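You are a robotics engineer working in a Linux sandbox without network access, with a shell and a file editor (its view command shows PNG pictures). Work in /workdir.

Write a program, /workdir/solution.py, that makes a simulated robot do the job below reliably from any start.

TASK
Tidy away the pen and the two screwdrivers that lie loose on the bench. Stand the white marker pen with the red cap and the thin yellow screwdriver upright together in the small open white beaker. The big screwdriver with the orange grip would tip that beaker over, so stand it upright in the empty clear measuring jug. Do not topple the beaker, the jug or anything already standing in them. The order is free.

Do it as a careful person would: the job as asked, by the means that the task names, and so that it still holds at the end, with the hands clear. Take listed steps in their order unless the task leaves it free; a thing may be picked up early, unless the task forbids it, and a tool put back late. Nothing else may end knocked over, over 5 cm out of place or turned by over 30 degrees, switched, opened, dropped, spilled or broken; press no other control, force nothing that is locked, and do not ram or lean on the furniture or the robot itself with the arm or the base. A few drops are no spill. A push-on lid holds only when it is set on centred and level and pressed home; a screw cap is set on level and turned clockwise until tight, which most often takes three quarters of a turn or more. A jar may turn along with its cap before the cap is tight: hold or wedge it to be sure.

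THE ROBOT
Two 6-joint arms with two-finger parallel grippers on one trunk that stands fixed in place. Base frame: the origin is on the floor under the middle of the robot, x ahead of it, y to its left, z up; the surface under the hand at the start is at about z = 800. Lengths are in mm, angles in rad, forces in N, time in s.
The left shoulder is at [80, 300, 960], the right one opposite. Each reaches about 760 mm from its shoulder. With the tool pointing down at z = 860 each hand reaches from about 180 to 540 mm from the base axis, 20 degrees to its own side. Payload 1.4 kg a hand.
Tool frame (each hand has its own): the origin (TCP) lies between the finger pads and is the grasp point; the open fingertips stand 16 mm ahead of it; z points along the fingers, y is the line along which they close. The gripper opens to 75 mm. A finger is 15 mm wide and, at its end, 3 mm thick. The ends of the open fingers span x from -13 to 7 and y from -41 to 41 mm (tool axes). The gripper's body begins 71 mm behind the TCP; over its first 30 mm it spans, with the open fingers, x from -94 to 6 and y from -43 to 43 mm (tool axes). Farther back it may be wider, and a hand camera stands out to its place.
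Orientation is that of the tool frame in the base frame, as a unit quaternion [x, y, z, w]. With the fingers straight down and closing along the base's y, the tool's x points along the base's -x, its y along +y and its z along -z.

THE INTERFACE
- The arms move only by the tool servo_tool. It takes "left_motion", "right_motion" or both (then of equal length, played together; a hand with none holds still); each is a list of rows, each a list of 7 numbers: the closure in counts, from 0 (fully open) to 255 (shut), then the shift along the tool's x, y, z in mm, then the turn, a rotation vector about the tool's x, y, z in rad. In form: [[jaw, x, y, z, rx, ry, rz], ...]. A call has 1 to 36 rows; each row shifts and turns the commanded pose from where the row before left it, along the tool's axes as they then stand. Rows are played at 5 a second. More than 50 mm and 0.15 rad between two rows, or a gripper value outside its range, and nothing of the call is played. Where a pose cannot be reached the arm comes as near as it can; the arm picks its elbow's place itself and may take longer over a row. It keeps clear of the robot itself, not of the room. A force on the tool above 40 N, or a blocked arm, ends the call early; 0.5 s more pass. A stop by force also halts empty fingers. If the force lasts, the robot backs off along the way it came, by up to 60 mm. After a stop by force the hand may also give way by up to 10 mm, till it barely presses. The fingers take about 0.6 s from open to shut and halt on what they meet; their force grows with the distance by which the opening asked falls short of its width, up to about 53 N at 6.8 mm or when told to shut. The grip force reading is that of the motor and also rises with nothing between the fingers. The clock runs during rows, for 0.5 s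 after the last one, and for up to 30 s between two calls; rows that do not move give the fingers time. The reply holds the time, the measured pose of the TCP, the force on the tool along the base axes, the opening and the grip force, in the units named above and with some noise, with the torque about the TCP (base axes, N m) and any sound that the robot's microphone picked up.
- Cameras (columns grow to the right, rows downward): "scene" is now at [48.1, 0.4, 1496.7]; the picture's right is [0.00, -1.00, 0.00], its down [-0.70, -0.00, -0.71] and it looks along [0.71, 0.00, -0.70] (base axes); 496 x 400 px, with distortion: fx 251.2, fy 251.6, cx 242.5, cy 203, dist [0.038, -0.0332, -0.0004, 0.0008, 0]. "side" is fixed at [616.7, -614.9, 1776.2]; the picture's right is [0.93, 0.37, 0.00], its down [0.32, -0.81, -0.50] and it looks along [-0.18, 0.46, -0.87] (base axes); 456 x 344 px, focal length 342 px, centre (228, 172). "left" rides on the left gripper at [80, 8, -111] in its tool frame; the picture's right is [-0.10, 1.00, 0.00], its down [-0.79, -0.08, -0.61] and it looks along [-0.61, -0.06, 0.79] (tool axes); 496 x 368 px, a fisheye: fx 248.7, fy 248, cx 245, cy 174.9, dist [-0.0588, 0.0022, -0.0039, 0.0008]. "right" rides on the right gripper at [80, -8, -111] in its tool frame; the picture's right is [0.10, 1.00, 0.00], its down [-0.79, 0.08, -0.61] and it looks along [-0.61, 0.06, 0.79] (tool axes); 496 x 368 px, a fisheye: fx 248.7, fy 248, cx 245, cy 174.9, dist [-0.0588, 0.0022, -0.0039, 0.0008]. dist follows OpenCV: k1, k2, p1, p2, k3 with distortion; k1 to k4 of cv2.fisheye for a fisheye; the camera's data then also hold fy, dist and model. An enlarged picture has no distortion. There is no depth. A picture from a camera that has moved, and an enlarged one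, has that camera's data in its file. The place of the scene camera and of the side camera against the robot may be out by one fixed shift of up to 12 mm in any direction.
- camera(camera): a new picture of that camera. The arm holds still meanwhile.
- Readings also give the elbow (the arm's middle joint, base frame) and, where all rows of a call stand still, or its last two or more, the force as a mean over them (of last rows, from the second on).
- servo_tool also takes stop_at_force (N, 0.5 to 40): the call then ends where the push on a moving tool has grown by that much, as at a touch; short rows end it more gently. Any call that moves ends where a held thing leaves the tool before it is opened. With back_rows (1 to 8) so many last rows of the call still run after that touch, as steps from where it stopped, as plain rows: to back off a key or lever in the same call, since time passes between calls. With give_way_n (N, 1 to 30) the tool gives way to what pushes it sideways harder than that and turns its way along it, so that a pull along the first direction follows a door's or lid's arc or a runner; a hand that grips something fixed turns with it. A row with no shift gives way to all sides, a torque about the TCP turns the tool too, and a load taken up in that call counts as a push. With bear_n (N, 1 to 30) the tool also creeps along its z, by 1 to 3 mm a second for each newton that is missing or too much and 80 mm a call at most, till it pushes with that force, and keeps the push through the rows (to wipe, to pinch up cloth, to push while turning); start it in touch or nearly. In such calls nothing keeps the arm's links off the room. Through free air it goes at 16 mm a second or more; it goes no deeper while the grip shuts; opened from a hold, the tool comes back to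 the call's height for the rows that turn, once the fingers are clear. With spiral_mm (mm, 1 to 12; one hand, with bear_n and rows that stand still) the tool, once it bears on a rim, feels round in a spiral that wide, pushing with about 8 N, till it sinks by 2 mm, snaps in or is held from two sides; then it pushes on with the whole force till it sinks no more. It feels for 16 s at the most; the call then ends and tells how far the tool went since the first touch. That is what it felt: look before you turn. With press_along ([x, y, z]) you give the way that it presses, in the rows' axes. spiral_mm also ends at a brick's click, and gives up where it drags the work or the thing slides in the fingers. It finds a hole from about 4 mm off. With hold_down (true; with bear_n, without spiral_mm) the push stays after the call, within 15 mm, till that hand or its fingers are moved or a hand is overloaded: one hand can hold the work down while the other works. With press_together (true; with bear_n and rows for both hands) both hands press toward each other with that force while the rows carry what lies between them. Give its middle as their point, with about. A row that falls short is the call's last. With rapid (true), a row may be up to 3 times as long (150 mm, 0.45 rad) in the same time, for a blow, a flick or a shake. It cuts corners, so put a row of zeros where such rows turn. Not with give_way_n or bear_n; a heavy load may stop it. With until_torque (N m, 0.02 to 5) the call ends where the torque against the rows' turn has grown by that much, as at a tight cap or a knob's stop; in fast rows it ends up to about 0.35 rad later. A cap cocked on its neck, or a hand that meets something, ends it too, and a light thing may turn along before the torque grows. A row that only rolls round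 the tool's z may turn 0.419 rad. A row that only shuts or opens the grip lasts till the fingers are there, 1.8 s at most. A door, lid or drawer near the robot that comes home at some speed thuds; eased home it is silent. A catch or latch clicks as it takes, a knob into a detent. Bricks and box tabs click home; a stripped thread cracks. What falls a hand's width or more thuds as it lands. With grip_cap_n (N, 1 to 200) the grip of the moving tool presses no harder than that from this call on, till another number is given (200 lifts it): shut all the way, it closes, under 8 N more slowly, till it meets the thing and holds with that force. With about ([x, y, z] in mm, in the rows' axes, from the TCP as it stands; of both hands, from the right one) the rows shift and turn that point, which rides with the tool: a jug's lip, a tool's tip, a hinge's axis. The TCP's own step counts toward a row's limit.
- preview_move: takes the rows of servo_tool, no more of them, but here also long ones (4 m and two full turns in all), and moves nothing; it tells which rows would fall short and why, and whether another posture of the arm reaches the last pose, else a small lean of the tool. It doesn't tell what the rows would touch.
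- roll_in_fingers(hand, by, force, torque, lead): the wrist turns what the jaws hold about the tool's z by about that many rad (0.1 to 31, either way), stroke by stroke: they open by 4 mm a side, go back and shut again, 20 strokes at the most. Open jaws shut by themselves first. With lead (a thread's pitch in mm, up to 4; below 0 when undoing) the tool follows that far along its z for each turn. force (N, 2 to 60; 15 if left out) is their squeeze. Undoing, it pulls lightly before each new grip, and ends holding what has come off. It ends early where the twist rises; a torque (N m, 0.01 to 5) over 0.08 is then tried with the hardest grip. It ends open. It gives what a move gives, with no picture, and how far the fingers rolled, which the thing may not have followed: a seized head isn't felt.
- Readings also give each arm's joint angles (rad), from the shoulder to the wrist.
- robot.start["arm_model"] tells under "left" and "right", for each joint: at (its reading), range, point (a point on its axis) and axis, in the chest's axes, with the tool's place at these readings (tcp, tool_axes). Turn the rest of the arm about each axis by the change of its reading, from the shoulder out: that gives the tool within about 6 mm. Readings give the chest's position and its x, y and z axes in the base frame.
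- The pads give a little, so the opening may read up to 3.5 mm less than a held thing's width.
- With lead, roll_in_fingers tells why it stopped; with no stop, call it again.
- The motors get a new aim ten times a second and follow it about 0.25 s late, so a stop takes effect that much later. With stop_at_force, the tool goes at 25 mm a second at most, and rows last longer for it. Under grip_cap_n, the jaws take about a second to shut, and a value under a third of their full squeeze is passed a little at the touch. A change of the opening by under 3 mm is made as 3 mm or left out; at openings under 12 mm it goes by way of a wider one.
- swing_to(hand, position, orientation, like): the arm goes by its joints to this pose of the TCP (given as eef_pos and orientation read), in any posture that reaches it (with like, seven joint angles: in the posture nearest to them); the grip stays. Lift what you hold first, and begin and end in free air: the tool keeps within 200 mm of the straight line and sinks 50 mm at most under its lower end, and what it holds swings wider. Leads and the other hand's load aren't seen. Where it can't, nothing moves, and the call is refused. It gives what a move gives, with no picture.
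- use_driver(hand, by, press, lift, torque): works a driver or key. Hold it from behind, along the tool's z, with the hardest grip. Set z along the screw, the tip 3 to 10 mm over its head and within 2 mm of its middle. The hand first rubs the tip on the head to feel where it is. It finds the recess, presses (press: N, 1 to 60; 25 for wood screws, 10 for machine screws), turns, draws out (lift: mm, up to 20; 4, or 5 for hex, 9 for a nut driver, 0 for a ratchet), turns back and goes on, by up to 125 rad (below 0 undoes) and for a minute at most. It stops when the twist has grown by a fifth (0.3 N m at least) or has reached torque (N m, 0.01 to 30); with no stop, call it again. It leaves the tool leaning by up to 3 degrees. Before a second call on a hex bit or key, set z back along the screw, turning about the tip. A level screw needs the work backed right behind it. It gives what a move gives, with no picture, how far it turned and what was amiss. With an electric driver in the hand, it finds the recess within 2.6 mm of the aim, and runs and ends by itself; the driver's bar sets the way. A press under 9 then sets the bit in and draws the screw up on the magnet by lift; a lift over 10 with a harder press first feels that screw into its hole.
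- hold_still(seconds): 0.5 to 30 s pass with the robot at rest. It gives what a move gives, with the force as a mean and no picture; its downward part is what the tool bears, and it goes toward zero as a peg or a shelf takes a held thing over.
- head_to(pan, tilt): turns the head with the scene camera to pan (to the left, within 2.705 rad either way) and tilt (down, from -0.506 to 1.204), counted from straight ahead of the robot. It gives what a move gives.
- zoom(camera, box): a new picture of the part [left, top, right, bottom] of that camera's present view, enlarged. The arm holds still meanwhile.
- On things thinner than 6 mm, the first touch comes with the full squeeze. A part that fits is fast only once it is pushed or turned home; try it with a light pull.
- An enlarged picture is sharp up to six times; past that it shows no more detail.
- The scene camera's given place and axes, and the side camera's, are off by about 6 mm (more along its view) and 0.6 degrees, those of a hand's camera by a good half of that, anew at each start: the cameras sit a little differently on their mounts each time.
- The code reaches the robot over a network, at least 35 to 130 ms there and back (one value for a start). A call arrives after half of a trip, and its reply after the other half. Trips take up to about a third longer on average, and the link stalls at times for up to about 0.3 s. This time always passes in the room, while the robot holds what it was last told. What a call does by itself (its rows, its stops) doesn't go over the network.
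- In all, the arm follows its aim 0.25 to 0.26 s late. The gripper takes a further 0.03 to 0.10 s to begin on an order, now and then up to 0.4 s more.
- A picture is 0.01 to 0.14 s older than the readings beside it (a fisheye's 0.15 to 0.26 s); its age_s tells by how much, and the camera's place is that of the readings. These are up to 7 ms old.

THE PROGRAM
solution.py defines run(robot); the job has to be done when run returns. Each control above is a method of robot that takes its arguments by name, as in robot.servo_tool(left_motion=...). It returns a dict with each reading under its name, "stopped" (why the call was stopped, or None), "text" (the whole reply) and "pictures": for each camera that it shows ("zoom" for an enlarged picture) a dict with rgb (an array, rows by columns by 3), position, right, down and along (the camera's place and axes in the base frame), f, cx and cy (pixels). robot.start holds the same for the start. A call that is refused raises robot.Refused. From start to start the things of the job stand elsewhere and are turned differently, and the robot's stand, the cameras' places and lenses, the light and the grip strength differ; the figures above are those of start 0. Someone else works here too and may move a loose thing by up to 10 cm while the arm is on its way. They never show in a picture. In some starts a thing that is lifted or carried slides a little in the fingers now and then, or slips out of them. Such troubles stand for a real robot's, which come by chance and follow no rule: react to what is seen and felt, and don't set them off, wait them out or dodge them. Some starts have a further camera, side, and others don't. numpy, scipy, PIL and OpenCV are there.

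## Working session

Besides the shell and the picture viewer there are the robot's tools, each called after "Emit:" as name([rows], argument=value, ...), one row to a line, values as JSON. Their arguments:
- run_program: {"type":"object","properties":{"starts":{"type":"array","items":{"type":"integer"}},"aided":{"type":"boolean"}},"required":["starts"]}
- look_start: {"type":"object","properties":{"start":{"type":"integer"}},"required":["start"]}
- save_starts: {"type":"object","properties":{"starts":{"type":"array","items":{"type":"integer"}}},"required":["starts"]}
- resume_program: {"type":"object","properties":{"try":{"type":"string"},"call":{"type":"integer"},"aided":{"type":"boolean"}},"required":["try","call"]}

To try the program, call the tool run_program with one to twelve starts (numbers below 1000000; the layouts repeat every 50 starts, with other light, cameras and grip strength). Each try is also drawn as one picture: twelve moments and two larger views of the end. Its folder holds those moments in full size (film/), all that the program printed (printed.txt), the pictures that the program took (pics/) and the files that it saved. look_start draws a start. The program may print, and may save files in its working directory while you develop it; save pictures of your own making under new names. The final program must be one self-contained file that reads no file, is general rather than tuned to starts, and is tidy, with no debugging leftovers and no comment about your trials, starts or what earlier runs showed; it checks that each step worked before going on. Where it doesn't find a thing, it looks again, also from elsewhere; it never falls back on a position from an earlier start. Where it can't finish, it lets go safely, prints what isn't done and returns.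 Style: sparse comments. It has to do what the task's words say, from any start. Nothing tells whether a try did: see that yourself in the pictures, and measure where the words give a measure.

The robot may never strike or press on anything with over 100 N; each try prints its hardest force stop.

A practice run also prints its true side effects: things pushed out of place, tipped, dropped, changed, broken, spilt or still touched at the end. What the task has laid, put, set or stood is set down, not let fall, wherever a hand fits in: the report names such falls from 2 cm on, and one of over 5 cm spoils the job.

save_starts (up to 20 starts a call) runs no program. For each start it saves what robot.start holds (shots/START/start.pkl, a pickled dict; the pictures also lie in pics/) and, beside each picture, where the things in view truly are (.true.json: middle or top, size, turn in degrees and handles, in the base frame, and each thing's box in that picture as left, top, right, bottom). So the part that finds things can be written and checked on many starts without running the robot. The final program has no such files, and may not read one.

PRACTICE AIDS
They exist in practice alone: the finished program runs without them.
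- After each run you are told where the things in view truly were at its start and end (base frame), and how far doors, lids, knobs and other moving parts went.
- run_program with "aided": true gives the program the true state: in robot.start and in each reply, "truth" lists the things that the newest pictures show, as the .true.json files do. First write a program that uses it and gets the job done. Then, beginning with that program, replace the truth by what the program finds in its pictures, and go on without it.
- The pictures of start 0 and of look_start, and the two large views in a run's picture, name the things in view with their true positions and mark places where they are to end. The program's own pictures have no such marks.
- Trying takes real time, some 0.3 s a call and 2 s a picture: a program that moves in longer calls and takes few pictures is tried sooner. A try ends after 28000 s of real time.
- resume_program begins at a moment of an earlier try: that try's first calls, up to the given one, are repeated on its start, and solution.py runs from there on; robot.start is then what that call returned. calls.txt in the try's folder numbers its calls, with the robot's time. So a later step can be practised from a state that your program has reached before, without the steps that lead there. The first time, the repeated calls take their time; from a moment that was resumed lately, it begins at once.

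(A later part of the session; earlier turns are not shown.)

```bash
cd /workdir/dev; ls; cat build.sh; wc -l p*.py; cat p5_dev.py
```

```text
bak1
bak2
bak3
base.py
build.sh
col.py
dr.py
ed.py
exp2.py
exp_head.py
feas.py
floor_cases.pkl
inh.py
jug.py
lib.py
ls.py
m1.png
m2.png
mont.py
ob.sh
p1_geom.py
p2_see.py
p3_plan.py
p4_aided.py
p4_job.py
p5_dev.py
plan_test.py
pv.py
rep.sh
sh.py
strip.py
sv.py
t1.py
t10.py
t11.py
t12.py
t13.py
t14.py
t15.py
t16.py
t17.py
t18.py
t19.py
t2.py
t20.py
t21.py
t22.py
t23.py
t24.py
t25.py
t26.py
t27.py
t28.py
t29.py
t3.py
t4.py
t5.py
t6.py
t7.py
t8.py
t9.py
tab.py
tmp
v2.py
#!/bin/bash
cd /workdir/dev
if [ "$1" = final ]; then cat p1_geom.py p2_see.py p3_plan.py p4_job.py > ../solution.py; else cat p1_geom.py p2_see.py p3_plan.py p4_job.py p5_dev.py > ../solution.py; fi
python -m py_compile ../solution.py && python -m pyflakes ../solution.py 2>/dev/null; wc -l ../solution.py
  415 p1_geom.py
  357 p2_see.py
  355 p3_plan.py
  126 p4_aided.py
  475 p4_job.py
   90 p5_dev.py
   27 plan_test.py
    9 pv.py
 1854 total


# ======== dev only
import pickle, sys, time, traceback
_out = open('out.txt', 'w', buffering=1)
_LOG = []; _T = {}; _S = dict(t=0.0, robot=None, job=None, calls=0)
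_N = {'marker pen': 'marker pen', 'thin screwdriver': 'precision driver', 'big screwdriver': 'cross screwdriver', 'beaker': 'concentrate beaker', 'jug': 'measuring jug'}
np.set_printoptions(precision=1, suppress=True, linewidth=200)
_print = print
def log(*a): _print(f"[{_S['t']:6.1f} #{_S['calls']}]", *a, file=_out)
def print(*a): log('PRINT', *a); _print(*a)
class _Robot:
    def __init__(s, r): s.r = r; s.start = r.start; s.Refused = r.Refused
    def __getattr__(s, n):
        f = getattr(s.r, n)
        def g(**k):
            rep = f(**k); _S['calls'] += 1; _S['t'] = rep.get('time', _S['t'])
            for t in rep.get('truth') or []: _T[t['name']] = t
            if rep.get('stopped'): log('STOP', rep['stopped'])
            return rep
        return g
def _small(p):
    d = dict(p.data); d['rgb'] = cv2.imencode('.jpg', d['rgb'], [cv2.IMWRITE_JPEG_QUALITY, 97, cv2.IMWRITE_JPEG_SAMPLING_FACTOR, cv2.IMWRITE_JPEG_SAMPLING_FACTOR_444])[1]; d['position'] = p.eye; d['right'], d['down'], d['along'] = p.axes; return d
def _who():
    names = [f.name for f in traceback.extract_stack()]
    return None if any(n.startswith('search_') for n in names) else [n for n in names if n in vars(Job) or n in ('fit_standing',)][-1]
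_fr, _fv = fit_rod, fit_vessel
def _pack(r): return (r.shape.name, r.shape.turned, r.tip, r.axis)
def fit_rod(pictures, guess, pivot, *a, **k):
    r, q = _fr(pictures, guess, pivot, *a, **k); w = _who()
    if w:
        t = _T.get(_N[r.shape.name]); c = r.at(r.shape.length / 2 - 6 * (r.shape.name == BIG.name) * (-1 if r.shape.turned else 1)); e = ''
        if t: e = f"err {c - t['centre']}"
        if t and w == 'locate':
            v = _S['job'].world.vessels[r.shape.goes_in]; tv = _T[_N[v.name]]
            e = f"relerr {c - t['centre'] - (v.foot - tv['centre'] + (14 * level(rad(tv['yaw'])) if v.name == 'jug' else 0)) * (1, 1, 0)} tip {r.tip - v.foot} ax {np.round(r.axis[:2], 2).tolist()} views {len(pictures)}"
        log('   ', w, r.shape.name, f'q {q:.2f}', 'd', r.at(pivot) - guess.at(pivot), f'ang {np.degrees(np.arccos(min(1, r.axis @ guess.axis))):.1f}', e, f'#{len(_LOG)}')
        _LOG.append(dict(tag=w, pic=_small(pictures[0]), more=[_small(p) for p in pictures[1:]], guess=_pack(guess), fit=_pack(r), q=q, pivot=pivot, truth=dict(_T), t=_S['t'], arms={h: (a.P, a.R, a.width) for h, a in _S['job'].arms.items()},
                         vessels={n: (n, v.foot, v.handle) for n, v in _S['job'].world.vessels.items()}))
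    return r, q
_ac = aim_camera
def aim_camera(picture, vessel):
    p, q = _ac(picture, vessel)
    log('    aim_camera', vessel.name, f'q {q:.2f}', 'turn', np.degrees(Rotation.from_matrix(picture.axes.T @ p.axes).as_rotvec()), f'range {np.linalg.norm(p.eye - picture.eye):.1f}', f'#{len(_LOG)}')
    _LOG.append(dict(tag='aim_camera', pic=_small(p), raw=(picture.eye, picture.axes), vessel=(vessel.name, vessel.foot, vessel.handle), q=q, truth=dict(_T), t=_S['t']))
    return p, q
def fit_vessel(picture, guess, *a, **k):
    v, q = _fv(picture, guess, *a, **k); w = _who()
    if w:
        t = _T.get(_N[v.name]); e = ''
        if t: e = 'err ' + str((v.foot - t['centre'] + (14 * level(rad(t['yaw'])) if v.name == 'jug' else 0))[:2])
        log('   ', w, v.name, f'q {q:.2f}', 'd', v.foot - guess.foot, 'at', v.foot, e, f'#{len(_LOG)}')
        _LOG.append(dict(tag=w, pic=_small(picture), vessel=(v.name, v.foot, v.handle), q=q, truth=dict(_T), t=_S['t']))
    return v, q
def _trace(cls, name, show=None):
    f = getattr(cls, name)
    def g(self, *a, **k):
        t0 = time.process_time()
        try: r = f(self, *a, **k)
        except Setback as e: log(name, 'SETBACK', e); raise
        log(name, show(self, r, *a) if show else '', f'({time.process_time() - t0:.1f}s)'); return r
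    setattr(cls, name, g)
_trace(Job, 'choose_grasp', lambda s, g, rod: f'{rod.shape.name} {g.hand} turned={g.rod.shape.turned} slant {np.degrees(g.slant):.0f} cost {g.cost:.2f} later {g.later_cost:.2f} lay {g.lay_at[0] if g.lay_at else None}')
_trace(World, 'placing', None) if 0 else None
_trace(Job, 'survey', lambda s, r: f'left {[x.name for x in s.left_to_do()]} shift {s.scene_shift}')
_trace(Job, 'pick', lambda s, _, arm, g: f'pinch {arm.held.pinch:.1f} at {arm.held.at(arm.held.pinch)} axis {np.round(arm.held.axis, 2).tolist()} w {arm.width}')
_trace(Job, 'steer', lambda s, n, arm, p, h: f'{h:.0f} views {n} droop {arm.droop:.1f}')
_trace(Job, 'bring_over_vessel', lambda s, p, arm: f'pinch {arm.held.pinch:.1f} droop {arm.droop:.1f} cost {p.cost:.2f} spot {p.rod.tip} axis {np.round(p.rod.axis, 2).tolist()} way {np.round(p.way, 2).tolist()} z {np.round(arm.R[:, 2], 2).tolist()} shift {s.scene_shift}')
_trace(Arm, 'descend', lambda s, h, P, *a: f'height {h:.1f} off {s.P - P} lag {s.aim[0] - s.P}')
_trace(Arm, 'set_opening', lambda s, _, o: f'{o:.0f} -> width {s.width}')
_trace(Job, 'withdraw', lambda s, _, arm: f'{arm.hand} parked {arm.parked}')
_li = Job.lower_in
def _l(self, arm, placing):
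    _li(self, arm, placing); keep = copy(self.world.vessels), copy(self.world.rods)
    if _T: self.locate(arm, placing.held, 4)
Job.lower_in = _l
for _n in ('come_over', 'tip_aside', 'lay', 'lower_in', 'stand'): _trace(Job, _n)
_init = Job.__init__
def _i(self, robot): _init(self, robot); _S['job'] = self
Job.__init__ = _i
_bm = BenchMap.__init__
def _b(self, pictures, things):
    _bm(self, pictures, things)
    _LOG.append(dict(tag='map', pics=[_small(p) for p in pictures], t=_S['t'], things=[_pack(t) if isinstance(t, Rod) else (t.name, t.foot, t.handle) for t in things], truth=dict(_T)))
BenchMap.__init__ = _b
_run = run
def run(robot):
    try: _run(_Robot(robot))
    except Exception: log('CRASH', traceback.format_exc()); _print('CRASH')
    finally: pickle.dump(_LOG, open('log.pkl', 'wb'))
```

```bash
cd /workdir/dev; cat p4_job.py
```

```text
# ---------------------------------------------------------------- the job

HEAD_POSES = ((0.0, 1.0), (0.5, 0.9), (-0.5, 0.9), (0.0, 0.75))
LOOKOUT_HEADINGS = (-0.5, 0.3)
LOOKOUT_JOINTS = (0.3, 1.1, 1.5, np.pi / 2, 0.0)
SURE, LIKELY = 0.55, 0.35  # qualities of a fit


class Miss(Setback):
    """Worth another go with the rod still in hand."""


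class Job:
    def __init__(self, robot):
        self.robot = robot
        self.arms = {hand: Arm(robot, hand) for hand in SIDE}
        self.world = World(self.arms)
        self.scene = None
        self.head = None
        self.scene_shift = np.zeros(3)  # brings what the scene camera sees in line with one arm's readings
        self.lined_up_with = None
        self.shifts_found = []
        self.last_surprise = np.zeros(3)
        self.setbacks = Counter()
        self.meant_to_stand = {}  # rods by name, counted from their vessel's foot
        self.laid_anew = Counter()

    # moving

    def go(self, arm, P, R):
        goal = inverse(arm.hand, P, R)
        if joint_margin(goal) < 0.02:
            raise Setback(f"a pose is out of the {arm.hand} arm's reach")
        held = arm.held if arm.loaded else None
        for q in self.world.route(arm.hand, arm.q, goal, max(arm.width, arm.opening), held):
            arm.swing(q, 30 if held else 40)

    def unfold(self):
        for arm in self.arms.values():
            with suppress(Setback):
                for q in (arm.q - (0, 0.3, 0, 0, 0, 0), np.r_[arm.q[0], PARKED[1:]], PARKED):
                    arm.swing(q)
            self.park(arm)

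    def park(self, arm):
        for _ in range(4):
            if arm.parked:
                return
            try:
                self.go(arm, *forward(arm.hand, PARKED)[:2])
            except Setback:
                with suppress(Setback):
                    arm.shift(50 * UP)

    # looking

    def look_from_head(self, pose):
        if pose != self.head:
            self.robot.head_to(pan=pose[0], tilt=pose[1])
            self.head, self.scene = pose, View(self.robot, "scene", self.scene_shift)
            self.world.eye = self.scene.whole.eye
        return self.scene

    def look_from_hand(self, arm):
        arm.rest()
        return View(self.robot, arm.hand)

    def views(self):
        """Ever further places to look at the bench from."""
        for pose in HEAD_POSES:
            yield self.look_from_head(pose)
        for arm in self.arms.values():
            for heading in LOOKOUT_HEADINGS:
                with suppress(Setback):
                    self.go(arm, *forward(arm.hand, np.r_[heading, LOOKOUT_JOINTS])[:2])
                    yield self.look_from_hand(arm)
            self.park(arm)

    def line_up_scene(self, arm, by):
        by = by * (1, 1, 0)
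        self.scene_shift += by
        self.world.shift(by)
        self.lined_up_with = arm

    @staticmethod
    def find_vessel(view, pictures, kind):
        found = sorted((f for p in pictures for f in search_vessel(p, kind)), key=lambda f: -f[1])
        for guess, quality in found[:3]:
            if quality > LIKELY:
                picture = view.close_up(guess.corners(), 0.4 * kind.rim_radius)
                vessel, quality = fit_vessel(picture, guess)
                if quality > SURE:
                    return replace(vessel, handle=find_handle(picture, vessel)) if kind.name == "jug" else vessel
        return None

    @staticmethod
    def find_lying(view, pictures, shape):
        found = sorted((f for p in pictures for f in search_rod(p, shape)), key=lambda f: -f[1])
        for guess, quality in found[:3]:
            if quality > LIKELY:
                rod, quality = fit_either_way(view.close_up(guess.balls()[0], 20), guess, 6)
                if quality > SURE:
                    return rod
        return None

    def find_standing(self, view, shape):
        vessel = self.world.vessels.get(shape.goes_in)
        if vessel is None or shape.name not in self.meant_to_stand:
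            return None
        picture = view.close_up(np.vstack([vessel.corners(), vessel.corners()[:8] + shape.length * UP]))
        rod, quality = fit_standing([picture], self.meant_to_stand[shape.name].moved(vessel.foot), vessel)
        return rod if quality > LIKELY and vessel.holds(rod) else None

    def survey(self):
        """Finds everything afresh, looking from elsewhere for what it misses."""
        world = self.world
        if self.lined_up_with:
            self.line_up_scene(None, np.mean(self.shifts_found or [np.zeros(3)], axis=0) - self.scene_shift)
        missing = {thing.name: thing for thing in (BEAKER, JUG, *SHAPES)}
        first_pictures = None
        for view in self.views():
            pictures = view.tiles()
            first_pictures = first_pictures or pictures
            for name, kind in list(missing.items()):
                if isinstance(kind, Vessel):
                    known, thing = world.vessels, self.find_vessel(view, pictures, kind)
                else:
                    known, thing = world.rods, self.find_standing(view, kind) or self.find_lying(view, pictures, kind)
                if thing:
                    known[name] = thing
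                    del missing[name]
            if not missing:
                break
        for arm in self.arms.values():
            self.park(arm)
        self.look_from_head(HEAD_POSES[0])
        world.keep_off = []
        for name in missing:
            world.rods.pop(name, None)
            world.vessels.pop(name, None)
        world.bench = BenchMap(first_pictures, [*world.rods.values(), *world.vessels.values()])

    def see_in_hand(self, arm):
        """Finds with the hand's camera how the rod has slid or skewed in the fingers."""
        held, picture = arm.held, self.look_from_hand(arm).whole
        if not arm.loaded:
            raise Setback(f"the {held.shape.name} is not in the fingers")
        guess, across = held.moved(arm.P, arm.R), arm.R[:, 1]
        rod, quality = fit_rod([picture], guess, held.pinch, [9 * guess.axis, 2 * across],
                               rad(4) * np.cross(guess.axis, across),
                               [(0, held.pinch - 4), (held.pinch + 4, held.shape.length)])
        if quality > LIKELY:
            arm.held = rod.relative_to(arm.P, arm.R)

    def check_vessel(self, name, picture):
        """Brings a vessel's place up to date and raises Miss if it has moved. Tells whether it is in sight."""
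        world, old = self.world, self.world.vessels[name]
        vessel, quality = fit_vessel(picture, old, 6)
        if quality < LIKELY:
            wide = self.scene.close_up(old.corners() + 100 * unit((old.corners() - old.foot) * (1, 1, 0)))
            vessel = self.find_vessel(self.scene, [wide], old)
            if vessel is None:
                return False
        by = vessel.foot - old.foot
        world.rods.update({rod.shape.name: rod.moved(by) for rod in world.standing_in(old)})
        world.vessels[name] = vessel
        if np.linalg.norm(by) > 0.6 * vessel.rim_radius:
            raise Miss(f"the {name} has moved")
        return True

    def check_vessels(self, arm):
        """Raises Miss if a vessel that this arm doesn't hide has moved."""
        for name, vessel in list(self.world.vessels.items()):
            if hidden_share(self.world.eye, vessel.corners(), *arm.balls()) < 0.2:
                self.check_vessel(name, self.scene.close_up(vessel.corners(), 20))

    def post_lookout(self, arm):
        """Brings the free hand to where its camera sees the held rod and its vessel."""
        helper, vessel = self.arms[OTHER[arm.hand]], self.world.vessels[arm.held.shape.goes_in]
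        helper.opening = FULL_OPENING
        for pose in self.world.lookouts(helper.hand, vessel, arm.held.moved(arm.P, arm.R))[:12:3]:
            with suppress(Setback):
                self.go(helper, *pose)
                if aim_camera(self.look_from_hand(helper).close_up(vessel.corners(), 35), vessel)[1] > LIKELY:
                    return

    def pictures_of(self, name, rod, helper):
        """Pictures of a vessel and a rod from the head and from the free hand, as far as they show the vessel."""
        points = np.vstack([rod.balls()[0], self.world.vessels[name].corners()])
        ahead = self.scene.close_up(points)
        if not self.check_vessel(name, ahead):
            return []
        aside, quality = aim_camera(View(self.robot, helper.hand).close_up(points, 25), self.world.vessels[name])
        return [ahead, aside] if quality > LIKELY else [ahead]

    def locate(self, arm, held, doubt):
        """Measures the held rod against its vessel, so that the errors of arms and cameras cancel.

        Returns the rod in the tool frame as it reads, or None, and the number of views that showed it.
        """
        world, name, s = self.world, held.shape.goes_in, held.pinch
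        guess = held.moved(arm.P - arm.droop * UP, arm.R)
        pictures = self.pictures_of(name, guess, self.arms[OTHER[arm.hand]])
        if not pictures:
            return None, 0
        rod, quality = fit_held(pictures, guess, s, world.vessels[name], doubt)
        if quality < LIKELY:
            return None, 0
        for other in world.standing_in(world.vessels[name]) if doubt > 8 else ():
            refit, quality = fit_standing(pictures, other, world.vessels[name])
            world.rods[other.shape.name] = refit if quality > SURE else other
        error = guess.at(s) - rod.at(s)
        self.line_up_scene(arm, error)
        arm.droop += error[2]
        return rod.moved(error).relative_to(arm.P - (arm.droop - error[2]) * UP, arm.R), len(pictures)

    # taking hold

    def choose_grasp(self, rod):
        grasp = self.world.direct_grasp(rod)
        if grasp is None or (grasp.total > 3 and self.laid_anew[rod.shape.name] < 2):
            other = self.world.turning_grasp(rod)
            if other and (grasp is None or other.total + 1 < grasp.total):
                grasp = other
        if grasp is None:
            raise Setback(f"no way to take hold of the {rod.shape.name}")
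        return grasp

    def safe_lift(self, grasp):
        """How high to come in over a rod: higher near other things while this arm's error is still unknown."""
        lift = APPROACH
        while self.lined_up_with is not self.arms[grasp.hand] and lift < 150:
            q, higher = (inverse(grasp.hand, grasp.P + h * UP, grasp.R) for h in (lift, lift + 25))
            balls = arm_balls(grasp.hand, q, grasp_opening(grasp.rod.shape))
            if self.world.gap(grasp.hand, *balls, (grasp.rod.shape.name,)) > 25 or joint_margin(higher) < 0.05:
                break
            lift += 25
        return lift

    def see_below(self, arm, rod, s):
        """Finds a lying rod with the hand's camera. A big offset counts as the cameras' error only if it recurs."""
        picture = self.look_from_hand(arm).whole
        near, quality = best_fit(fit_lying(picture, rod, doubt) for doubt in (13, 25))
        anywhere, its_quality = best_fit(search_rod(picture, rod.shape))
        seen, quality = (anywhere, its_quality) if its_quality > quality + 0.15 else (near, quality)
        if quality > LIKELY and seen.axis @ rod.axis > np.cos(rad(15)):
            offset = (seen.at(s) - rod.at(s)) * (1, 1, 0)
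            if np.linalg.norm(offset) < 30 or np.linalg.norm(offset - self.last_surprise) < 20:
                return seen, quality
            self.last_surprise = offset
        raise Setback(f"the {rod.shape.name} is not where it was")

    def come_over(self, rod):
        """Brings an open hand over the rod, correcting the grasp by that hand's own camera."""
        world, name, opening = self.world, rod.shape.name, grasp_opening(rod.shape)
        grasp = self.choose_grasp(rod)
        for _ in range(7):
            arm, lift, s = self.arms[grasp.hand], self.safe_lift(grasp), grasp.held.pinch
            self.park(self.arms[OTHER[grasp.hand]])
            arm.opening = opening
            self.go(arm, grasp.P + lift * UP, grasp.R)
            arm.settle(grasp.P + lift * UP, 2.5)
            seen, quality = self.see_below(arm, grasp.rod, s)
            error, askew = seen.at(s) - grasp.rod.at(s), np.arccos(min(seen.axis @ grasp.rod.axis, 1))
            self.line_up_scene(arm, error)
            world.rods[name] = seen.reversed() if seen.shape.turned else seen
            grasp = grasp.following(seen)
            if world.stance_cost(arm.hand, grasp.P, grasp.R, opening, (name,), 0.03) > grasp.cost + 2:
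                grasp = self.choose_grasp(world.rods[name])
            elif quality > SURE and lift == APPROACH and np.linalg.norm(error) < 6 and askew < rad(4):
                self.shifts_found.append(self.scene_shift.copy())
                arm.straight(arm.aim[0] + error, grasp.R)
                self.check_vessels(arm)
                return grasp
        raise Setback(f"the hand doesn't come to rest over the {name}")

    def pick(self, arm, grasp):
        shape, s = grasp.rod.shape, grasp.held.pinch
        if arm.descend(grasp.P) > 16 + 4 * self.setbacks[shape.name]:
            self.world.failed.append((shape.name, arm.hand, grasp.R))
            raise Setback(f"the fingers met something beside the {shape.name}")
        rod, quality = fit_lying(self.look_from_hand(arm).whole, grasp.rod.moved((arm.P - grasp.P) * UP), 7)
        lying = rod.relative_to(arm.P, arm.R)
        if quality < LIKELY or abs(lying.pinch - s) > 10 or abs(lying.at(s)[1]) > 10:
            raise Setback(f"the {shape.name} is not between the fingers")
        arm.set_opening(0)
        if not 1.2 * shape.radius < arm.width < 2 * shape.radius + 7:
            arm.let_go(grasp_opening(shape))
            self.world.failed.append((shape.name, arm.hand, grasp.R))
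            raise Setback(f"the fingers missed the {shape.name}")
        axis = unit(lying.axis * (1, 0, 1))
        arm.held = Rod(shape, lying.at(lying.pinch) * (1, 0, 1) - lying.pinch * axis, axis)
        arm.straight(arm.P + 45 * UP, step=15)
        self.see_in_hand(arm)

    # setting down

    def lay(self, arm, P, R):
        self.go(arm, P + 45 * UP, R)
        self.see_in_hand(arm)
        axis = R @ arm.held.axis
        arm.straight(arm.aim[0], turn_between(axis, unit(axis * (1, 1, 0))) @ R)
        arm.descend(P)
        self.world.rods[arm.held.shape.name] = arm.held.moved(arm.P, arm.R)
        arm.shift(4 * UP)
        arm.let_go(grasp_opening(arm.held.shape))

    def foot_as_read(self, arm):
        return self.world.vessels[arm.held.shape.goes_in].foot + arm.droop * UP

    def tip_aside(self, arm, held, push, height):
        """Pushes the rod that stands in the way over to the rim, with the held rod's tip at this height."""
        vessel = self.world.vessels[held.shape.goes_in]
        touch = self.world.standing_in(vessel)[0].at(height)
        end = touch + (6 - (touch - vessel.foot) @ push) * push + arm.droop * UP
        for back in (35, 0, 45):
            P = end - back * push - arm.R @ held.tip
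            arm.shift(P - arm.P, 10)
            arm.settle(P, 2)

    def bring_over_vessel(self, arm):
        """Plans how to stand the held rod up, and brings its tip over the vessel by way of a look from close by."""
        shape = arm.held.shape
        hover = self.world.vessels[shape.goes_in].depth + HOVER + 10
        seen, arm.droop = None, 4.0
        with suppress(Miss):
            self.check_vessels(arm)
        for _ in range(6):
            placing = self.world.placing(arm.hand, seen or arm.held, arm.R if seen else None)
            if placing is None:
                raise Setback(f"no way to stand the {shape.name} up from this grasp")
            P, R = placing.pose(self.foot_as_read(arm), hover)
            if not seen or angle_between(arm.R, R) > rad(20):
                stand_off = P - 45 * unit(R[:, 2] * (1, 1, 0))
                self.go(arm, stand_off if joint_margin(inverse(arm.hand, stand_off, R)) > 0.05 else P, R)
            elif placing.push is not None:
                self.tip_aside(arm, seen, placing.push, hover)
            else:
                self.go(arm, P, R)
                return placing
            if not seen:
                self.post_lookout(arm)
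            self.see_in_hand(arm)
            seen, _ = self.locate(arm, arm.held, 15)
        raise Miss(f"the {shape.name} is not seen well at the {shape.goes_in}")

    def steer(self, arm, placing, height):
        """Brings the rod onto its way into the vessel at this height. Returns the number of views that confirm it."""
        vessel = self.world.vessels[arm.held.shape.goes_in]
        inside = height < vessel.depth
        for _ in range(3 if inside else 6):
            seen, views = self.locate(arm, placing.held, 4 if inside else 8)
            if seen is None:
                break
            placing.held = seen
            P, R = placing.pose(self.foot_as_read(arm), height)
            lower_part = seen.at(np.array([0, max(vessel.depth - height, 30)]))
            off = P + lower_part @ R.T - arm.P - lower_part @ arm.R.T
            askew = angle_between(R, arm.R) > rad(4)
            if np.linalg.norm(off * (1, 1, 0.5), axis=1).max() < 1 + inside + 0.055 * vessel.rim_radius and not askew:
                return views
            if joint_margin(inverse(arm.hand, P, R)) < 0.03:
                break
            if askew or not inside:
                arm.straight(arm.aim[0] + P - arm.P, R @ arm.R.T @ arm.aim[1], 12)
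            arm.settle(P + (R - arm.R) @ lower_part.mean(0), 1.5, 3 if inside else 6)
        return 0

    def lower_in(self, arm, placing):
        """Lowers the rod in stages, each checked by sight, till its tip stands on the vessel's floor."""
        shape, vessel = arm.held.shape, self.world.vessels[arm.held.shape.goes_in]

        def down_to(height):
            return arm.descend(placing.pose(self.foot_as_read(arm), 0)[0], placing.way, height)

        if not (views := self.steer(arm, placing, vessel.depth + HOVER)):
            raise Miss(f"the {shape.name} doesn't come to rest over the {vessel.name}")
        above, height_known = arm.P, views > 1 and not vessel.clear
        try:
            for height in (0.55 * vessel.depth, 7):
                if down_to(height) > height + (4 if height_known else 14):
                    raise Miss(f"the {shape.name} met something on its way into the {vessel.name}")
                self.steer(arm, placing, height)
            if down_to(0 if height_known else -16) > (6 if height_known else 14):
                raise Miss(f"the {shape.name} doesn't reach the floor of the {vessel.name}")
        except Setback:
            if arm.loaded:
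                arm.straight(above + 15 * placing.way, step=12)
            raise

    def stand(self, arm):
        world, shape = self.world, arm.held.shape
        for goes_left in (2, 1, 0):
            try:
                placing = self.bring_over_vessel(arm)
                self.meant_to_stand[shape.name] = placing.rod
                self.lower_in(arm, placing)
                break
            except Miss:
                world.failed.append((shape.name, arm.hand, arm.R))
                if not goes_left:
                    raise
        vessel = world.vessels[shape.goes_in]
        world.rods[shape.name] = placing.rod.moved(vessel.foot)
        world.keep_off = [replace(vessel, height=shape.length + 3, rim_radius=vessel.rim_radius + 26, handle=None)]
        arm.let_go(release_opening(shape))

    def put_back(self, arm, grasp):
        for _ in range(4):
            if arm.loaded:
                with suppress(Setback):
                    return self.lay(arm, grasp.P, grasp.R)
                with suppress(Setback):
                    arm.shift(30 * UP)

    def withdraw(self, arm):
        with suppress(Setback):
            if arm.opening == 0:
                arm.let_go(arm.width + 10)
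            arm.rise(85)
        self.park(arm)

    def handle(self, rod):
        """Stands a lying rod up or, if it lies badly for that, lays it down in a better way."""
        try:
            grasp = self.come_over(rod)
            arm = self.arms[grasp.hand]
            try:
                self.pick(arm, grasp)
                if grasp.lay_at:
                    self.laid_anew[rod.shape.name] += 1
                    self.lay(arm, *grasp.lay_at)
                else:
                    self.stand(arm)
            finally:
                self.put_back(arm, grasp)
        finally:
            for arm in self.arms.values():
                if not arm.parked:
                    self.withdraw(arm)

    def left_to_do(self):
        standing = [rod.shape.name for vessel in self.world.vessels.values()
                    for rod in self.world.standing_in(vessel) if rod.shape.goes_in == vessel.name]
        return [shape for shape in SHAPES if shape.name not in standing]

    def next_rod(self):
        """The thin screwdriver waits for the pen, which needs more room and weighs the beaker down."""
        world, left = self.world, self.left_to_do()
        ready = [shape for shape in left if shape.name in world.rods and shape.goes_in in world.vessels
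                 and self.setbacks[shape.name] < 6 and not (shape is THIN and PEN in left)]
        return world.rods[min(ready, key=lambda shape: self.setbacks[shape.name] // 2).name] if ready else None


def run(robot):
    job = Job(robot)
    job.unfold()
    job.survey()
    for _ in range(20):
        rod = job.next_rod()
        if rod is None:
            break
        try:
            job.handle(rod)
        except Setback as setback:
            job.setbacks[rod.shape.name] += 1
            print(f"Setback: {setback}.")
        job.survey()
    undone = job.left_to_do()
    for shape in undone:
        print(f"Not done: the {shape.name} is not seen standing in the {shape.goes_in}.")
    if not undone:
        print("Done: the pen and the thin screwdriver stand in the beaker, the big screwdriver in the jug.")
```

```bash
cd /workdir/dev; cat p3_plan.py
```

```text
# ---------------------------------------------------------------- planning

HOVER = 18  # of a rod's tip over the rim
APPROACH = 50  # of the hand over a lying rod


@dataclass
class Grasp:
    hand: str
    rod: Rod
    P: np.ndarray  # with the fingertips on the bench
    R: np.ndarray
    slant: float
    cost: float
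    later_cost: float = 0.0  # of standing the rod up from this grasp
    lay_at: tuple = None  # tool pose for laying the rod down again, where it can't be stood up from this grasp

    @property
    def held(self):
        return self.rod.relative_to(self.P, self.R)

    @property
    def total(self):
        return self.cost + self.later_cost

    def following(self, rod):
        """The same grasp on the rod where it has now been seen."""
        spin = turn_between(self.rod.axis, rod.axis)
        return replace(self, rod=rod, P=rod.tip + spin @ (self.P - self.rod.tip), R=spin @ self.R)


@dataclass
class Placing:
    held: Rod  # in the tool frame
    rod: Rod  # as it stands when it is let go, counted from the vessel's foot
    way: np.ndarray  # the line along which it comes down, per mm of height
    R: np.ndarray
    cost: float
    push: np.ndarray = None  # the way in which the rod that is there already has to be tipped first

    def pose(self, foot, height):
        """Tool pose with the rod's tip so high over the floor of a vessel at 'foot'."""
        R = turn_between(self.R @ self.held.axis, self.rod.axis) @ self.R
        return foot + self.rod.tip + height * self.way - R @ self.held.tip, R


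def shortfall(value, wanted):
    return max(0.0, 1 - value / wanted) ** 2


def far_side(y):
    """The side of a vessel that is out of the way of a hand that comes from this y."""
    return level(-np.sign(y) * rad(60))


def grasp_opening(shape):
    return 2 * shape.radius + 30


def release_opening(shape):
    return min(3.7 * shape.radius + 12, FULL_OPENING)


def grasp_pose(rod, s, slant, roll):
    """Tool pose for taking a lying rod at s from its tip, with the fingertips on the bench."""
    to_tip = -unit(rod.axis * (1, 1, 0))
    R = tool_axes(to_tip, turn(roll * to_tip) @ -UP, slant)
    tips = np.array([(x, y * (rod.shape.radius + 2), 16) for x in (-6, 6) for y in (-1, 1)])
    height = BENCH - (tips @ R[2]).min()
    centre = rod.at(s)
    return centre + R[:, 2] * (height - centre[2]) / R[2, 2], R


def hidden_share(eye, points, centres, radii):
    """The share of these points that the balls hide from an eye."""
    rays = unit(points - eye)
    along = (centres - eye) @ rays.T
    off = np.sqrt(np.maximum(((centres - eye) ** 2).sum(1)[:, None] - along ** 2, 0))
    before = (along > 0) & (along < np.linalg.norm(points - eye, axis=1))
    return np.mean((before & (off < radii[:, None] + 6)).any(0))


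class World:
    """What is known to be where, and the plans that follow from it."""

    def __init__(self, arms):
        self.arms = arms
        self.rods = {}
        self.vessels = {}
        self.keep_off = []  # room for a rod that was just let go and may lean any way
        self.failed = []  # (rod's name, hand, tool axes) of what didn't work out
        self.bench = None
        self.eye = None

    def shift(self, by):
        self.rods = {name: rod.moved(by) for name, rod in self.rods.items()}
        self.vessels = {name: vessel.moved(by) for name, vessel in self.vessels.items()}
        self.bench.origin = self.bench.origin + by

    def standing_in(self, vessel):
        return [rod for rod in self.rods.values() if vessel.holds(rod)]

    def wariness(self, shape, hand, R):
        """Cost of doing much the same again as what has failed."""
        return sum(2 * np.exp(-(angle_between(R, axes) / 0.25) ** 2)
                   for *who, axes in self.failed if who == [shape.name, hand])

    def gap(self, hand, centres, radii, skip=()):
        """Least distance of these balls from the known things and from the other arm."""
        things = [t for name, t in {**self.rods, **self.vessels}.items() if name not in skip] + self.keep_off
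        other, other_radii = self.arms[OTHER[hand]].balls()
        wide = other_radii > 8
        apart = np.linalg.norm(centres[:, None] - other[wide], axis=2) - other_radii[wide] - 15
        return (np.min([apart.min(1)] + [t.distance(centres) for t in things], axis=0) - radii).min()

    def over_clutter(self, centres, radii):
        """How far these balls may reach into the unknown things that stand on the bench."""
        if self.bench is None:
            return 0.0
        near = self.bench.look_up(self.bench.to_clutter, centres) < radii + 8
        return np.max(BENCH + 55 - (centres[:, 2] - radii)[near], initial=0.0)

    def stance_cost(self, hand, P, R, opening, skip, least_margin=0.07):
        """Cost of having the hand at a lying rod, and of the way down to it; inf where it can't be."""
        low, high = inverse(hand, P - 6 * UP, R), inverse(hand, P + APPROACH * UP, R)
        margin = min(joint_margin(low), joint_margin(high))
        if margin < least_margin:
            return np.inf
        centres, radii = arm_balls(hand, low, opening)
        gap = min(self.gap(hand, centres + lift * UP, radii, skip) for lift in (6, 30, APPROACH))
        body = np.linalg.norm(centres - P, axis=1) > 70
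        floor = (centres[body, 2] + 6 - radii[body]).min() - BENCH
        if gap < 2 or floor < 6:
            return np.inf
        return (2 * shortfall(margin, 0.25) + 5 * shortfall(gap, 20) + 2 * shortfall(floor, 22)
                + self.over_clutter(centres[body] + 6 * UP, radii[body]) / 15
                + self.over_clutter(centres[~body] + 6 * UP, radii[~body]) / 40)

    def grasps(self, rod, s, slants):
        found = []
        for hand, slant, roll in product(SIDE, rad(slants), (0, 6, -6, 12, -12, 18, -18, 25, -25)):
            P, R = grasp_pose(rod, s, slant, rad(roll))
            cost = self.stance_cost(hand, P, R, grasp_opening(rod.shape), (rod.shape.name,))
            cost += (roll / (6 + 1.2 * rod.shape.radius)) ** 2 + self.wariness(rod.shape, hand, R)
            if cost < np.inf:
                found.append(Grasp(hand, rod, P, R, slant, cost))
        return sorted(found, key=lambda g: g.cost)

    def stands(self, shape):
        """Ways for a rod to stand in its vessel, leaning almost on the rim, each with its cost and its way in."""
        vessel = self.vessels[shape.goes_in]
        mates = [rod for rod in self.rods.values() if rod.shape.goes_in == vessel.name and rod.shape.name != shape.name]
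        company = [rod for rod in mates if vessel.holds(rod)]
        out_of_the_way = [far_side(rod.tip[1]) for rod in mates if not vessel.holds(rod)]

        def apart(points):
            return np.min([np.full(len(points), np.inf)] + [rod.distance(points) for rod in company], axis=0)

        compass = level(rad(np.arange(0, 360, 30)))
        spots = np.vstack([np.zeros(3)] + [r * compass for r in (4, 8, 11, 14)])
        mouth = vessel.rim + spots
        entry = mouth[np.argmax(np.minimum(vessel.room(mouth), apart(mouth)))]
        spots = spots[vessel.room(vessel.foot + spots) > shape.radius_at(3)]
        found = []
        for toward in compass if vessel.handle is None else compass[compass @ vessel.handle > -0.8]:
            options, own_spot = [], (vessel.reach(shape) - vessel.depth * np.tan(rad(vessel.lean))) * toward
            for tip in vessel.foot + vessel.floor * UP + (spots if company else [own_spot]):
                rod, way = vessel.leaning(shape, tip, toward), (entry - tip) / vessel.depth
                centres, radii = rod.balls()
                free = min((apart(centres + h * way) - radii).min() for h in (0, 20, 40, 60))
                outward = np.degrees(np.arctan2(rod.axis @ toward, rod.axis[2]))
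                lean = np.degrees(np.arccos(rod.axis[2]))
                if not company:
                    options.append((sum(2 * (1 - toward @ away) for away in out_of_the_way), rod, way))
                elif free > -4 and lean < 24:
                    cost = 5 * shortfall(free, 8) + 0.5 * ((outward - 10) / 8) ** 2 + ((lean - outward) / 12) ** 2
                    options.append((cost, rod, way))
            if options:
                found.append(min(options, key=lambda option: option[0]))
        return sorted(found, key=lambda option: option[0])

    def placing(self, hand, held, like=None):
        """The best way to stand a held rod (given in the tool frame) in its vessel, or None.

        Tool axes near to 'like' are preferred. A rod that is badly in the way is to be tipped aside first.
        """
        vessel = self.vessels[held.shape.goes_in]
        best = self.placing_as_it_is(hand, held, like)
        for rod in self.standing_in(vessel) if not best or best.cost > 7 else ():
            after, push = copy(self), far_side(SIDE[hand])
            after.rods = {**self.rods, rod.shape.name: vessel.leaning(rod.shape, rod.tip, push)}
            other = after.placing_as_it_is(hand, held, like)
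            if other and (not best or other.cost + 4 < best.cost):
                best = replace(other, cost=other.cost + 4, push=push)
        return best

    def placing_as_it_is(self, hand, held, like):
        shape = held.shape
        vessel = self.vessels[shape.goes_in]
        own = tool_axes(-held.axis, UP, 0)
        best = None
        for stand_cost, rod, way in self.stands(shape):
            hover = (vessel.depth + HOVER) * way
            for heading in rad(np.arange(-120, 121, 12)):
                R = tool_axes(-rod.axis, level(heading), 0) @ own.T
                P = rod.tip - R @ held.tip
                low, high = inverse(hand, P, R), inverse(hand, P + hover + 12 * UP, R)
                margin = min(joint_margin(low), joint_margin(high))
                if margin < 0.1:
                    continue
                cost = stand_cost + 2 * shortfall(margin, 0.4) + 1.2 * (1 - unit(rod.axis[:2]) @ level(heading)[:2])
                cost += self.wariness(shape, hand, R) + (0 if like is None else 1.5 * angle_between(like, R))
                if best and cost > best.cost:
                    continue
                centres, radii = arm_balls(hand, low, release_opening(shape))
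                shut = arm_balls(hand, low, 2 * shape.radius)[0]
                swept = [shut + h * way for h in (0, 20, 45)] + [centres + h * UP for h in (0, 25)]
                gap = self.gap(hand, np.vstack(swept), np.tile(radii, len(swept)), (shape.name,))
                floor = (centres[:, 2] - radii).min() - BENCH
                if gap < 4 or floor < 8:
                    continue
                hidden = max(hidden_share(self.eye, points, centres + hover, radii)
                             for points in (rod.at(np.linspace(0, shape.grip - 25, 8)) + hover, vessel.corners()))
                cost += (5 * shortfall(gap, 18) + 2 * shortfall(floor, 35) + self.over_clutter(centres, radii) / 15
                         + 2 * hidden + 6 * hidden ** 2)
                if not best or cost < best.cost:
                    best = Placing(held, rod.moved(-vessel.foot), way, R, cost)
        return best

    def lookouts(self, hand, vessel, rod):
        """Tool poses, best first, from which a hand sees a vessel and a rod from another side than the head does."""
        points = np.vstack([vessel.corners(), rod.at(np.linspace(0, rod.shape.grip - 25, 12))])
        others = [self.arms[OTHER[hand]]] + [thing for thing in self.vessels.values() if thing is not vessel]
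        in_the_way = [np.concatenate(part) for part in zip(*(thing.balls() for thing in others))]
        found = []
        for heading, slope, distance in product(-SIDE[hand] * rad(np.arange(20, 111, 10)), rad([15, 25, 35, 45]),
                                                np.array([250, 320]) + vessel.height):
            ray = np.cos(slope) * level(heading) - np.sin(slope) * UP
            eye = vessel.rim - distance * ray
            R = tool_axes(-UP, level(heading), np.arcsin(unit(eye - vessel.foot)[2]) + rad(12))
            P = eye - R @ HAND_CAMERA
            q = inverse(hand, P, R)
            if joint_margin(q) < 0.1:
                continue
            centres, radii = arm_balls(hand, q, FULL_OPENING)
            gap = min(self.gap(hand, centres, radii), (centres[:, 2] - radii).min() - BENCH - 50)
            if gap > 35:
                cost = 3 * hidden_share(eye, points, *in_the_way) + 2 * shortfall(gap, 90) + distance / 1000
                found.append((cost + 2 * (ray @ unit(vessel.rim - self.eye)) ** 2, P, R))
        return [pose for _, *pose in sorted(found, key=lambda f: f[0])]

    def direct_grasp(self, rod):
        """The best grasp from which the rod can be stood in its vessel, or None."""
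        best = None
        for way in [rod, rod.reversed()] if rod.shape.either_end else [rod]:
            tried = set()
            for grasp in self.grasps(way, way.shape.grip, (5, 12, 19, 26)):
                if (grasp.hand, grasp.slant) in tried or (best and grasp.cost > best.total):
                    continue
                tried.add((grasp.hand, grasp.slant))
                if placing := self.placing(grasp.hand, grasp.held):
                    grasp.later_cost = placing.cost + 0.5 * way.shape.turned
                    best = grasp if not best or grasp.total < best.total else best
        return best

    def places_to_lay(self, rod):
        """Free places on the bench from which the rod can be stood up, best first, as (cost, offset, spin)."""
        shape, pivot = rod.shape, rod.at(rod.shape.carry[0])
        placings = {hand: [self.placing(hand, rod.relative_to(*grasp_pose(rod, shape.grip, rad(slant), 0)))
                           for slant in (5, 19)] for hand in SIDE}
        later = {hand: min((p.cost for p in found if p), default=np.inf) for hand, found in placings.items()}
        places = []
        for shift in [np.array([x, y, 0.0]) for x in range(-160, 161, 40) for y in range(-320, 321, 40)]:
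            for yaw in rad(np.arange(-180, 180, 20)):
                spin = turn(yaw * UP)
                offset = pivot + shift - spin @ pivot
                laid = rod.moved(offset, spin)
                centres, radii = laid.balls()
                bare = np.min(self.bench.look_up(self.bench.to_anything, centres) - radii)
                for hand in SIDE if bare > 20 else ():
                    margin = joint_margin(inverse(hand, *grasp_pose(laid, shape.grip, rad(12), 0)))
                    if margin > 0.12 and (room := min(bare, self.gap(hand, centres, radii, (shape.name,)))) > 20:
                        cost = 6 * shortfall(room, 75) + 2 * shortfall(margin, 0.35) + np.linalg.norm(shift) / 250
                        places.append((later[hand], cost + 0.05 * abs(yaw), offset, spin))
        return [place[1:] for place in sorted(places, key=lambda p: p[0] + p[1]) if place[0] < np.inf]

    def turning_grasp(self, rod):
        """A grasp that lays the rod down again where it can be taken for standing it up, or None."""
        shape = rod.shape
        slants = (-30, -20, -10, 0, 10, 20, 30)
        grasps = [replace(g, cost=g.cost + 2 * g.slant ** 2 + 0.4 * rank) for rank, s in enumerate(shape.carry)
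                  for g in self.grasps(rod, s, slants) + self.grasps(rod.reversed(), shape.length - s, slants)]
        grasps = [g for hand in SIDE for g in sorted((g for g in grasps if g.hand == hand), key=lambda g: g.cost)[:12]]
        best, checks = None, 0
        for cost, offset, spin in self.places_to_lay(rod) if grasps else ():
            options = [replace(g, lay_at=(offset + spin @ g.P, spin @ g.R)) for g in grasps]
            for g in options:
                g.later_cost = cost + self.stance_cost(g.hand, *g.lay_at, grasp_opening(shape), (shape.name,))
            grasp = min(options, key=lambda g: g.total)
            if grasp.total < (best.total if best else np.inf):
                checks += 1
                if after := self.direct_grasp(rod.moved(offset, spin)):
                    grasp.later_cost += after.total
                    best = grasp if not best or grasp.total < best.total else best
            if checks > (5 if best else 20):
                break
        return best

    def route(self, hand, start, goal, opening, held=None):
        """Joint-space waypoints from start to goal that keep the arm and its load clear."""
        skip = (held.shape.name,) if held else ()

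        def gap_at(q):
            centres, radii = arm_balls(hand, q, opening)
            if held:
                more, more_radii = held.moved(*forward(hand, q)[:2]).balls()
                centres, radii = np.vstack([centres, more]), np.r_[radii, more_radii]
            return min(self.gap(hand, centres, radii, skip), (centres[:, 2] - radii).min() - BENCH - 10,
                       30 - self.over_clutter(centres, radii) / 2)

        ends = [(q, gap_at(q)) for q in (start, goal)]

        def lack(stops, bearable):
            """By how much the way misses the gap that is wanted, which grows from either end."""
            worst = 0.0
            for a, b in zip(stops, stops[1:]):
                for q in np.linspace(a, b, int(np.abs(b - a).max() / 0.04) + 2):
                    wanted = min(22, *(gap - 3 + 50 * np.abs(q - end).max() for end, gap in ends))
                    gap = gap_at(q)
                    worst = max(worst, wanted - gap, np.inf if gap < min(wanted - 2, 4) else 0)
                    if worst >= bearable:
                        return worst
            return worst

        def detours():
            yield []
            for by in (0.12, 0.25, 0.4, 0.6, 0.85):
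                a, b = (q + by * np.array([0, -0.6, -0.4, 0.3, 0, 0]) for q in (start, goal))
                yield from ([(a + b) / 2], [a], [b], [a, b], [a, np.r_[a[0], b[1:]], b], [a, np.r_[b[0], a[1:]], b])
            rng = np.random.default_rng(0)
            for spread in np.linspace(0.1, 0.5, 120):
                yield [q + spread * (rng.normal(size=6) * 0.6 - (0, 0.5, 0.3, 0, 0, 0)) for q in (start, goal)]

        best, least = None, np.inf
        for via in detours():
            stops = [start, *(np.clip(q, JOINT_MIN + 0.08, JOINT_MAX - 0.08) for q in via), goal]
            if (worst := lack(stops, least)) < least:
                best, least = stops[1:], worst
                if least < 3:
                    break
        if best is None:
            raise Setback(f"no clear way for the {hand} arm")
        return best
```

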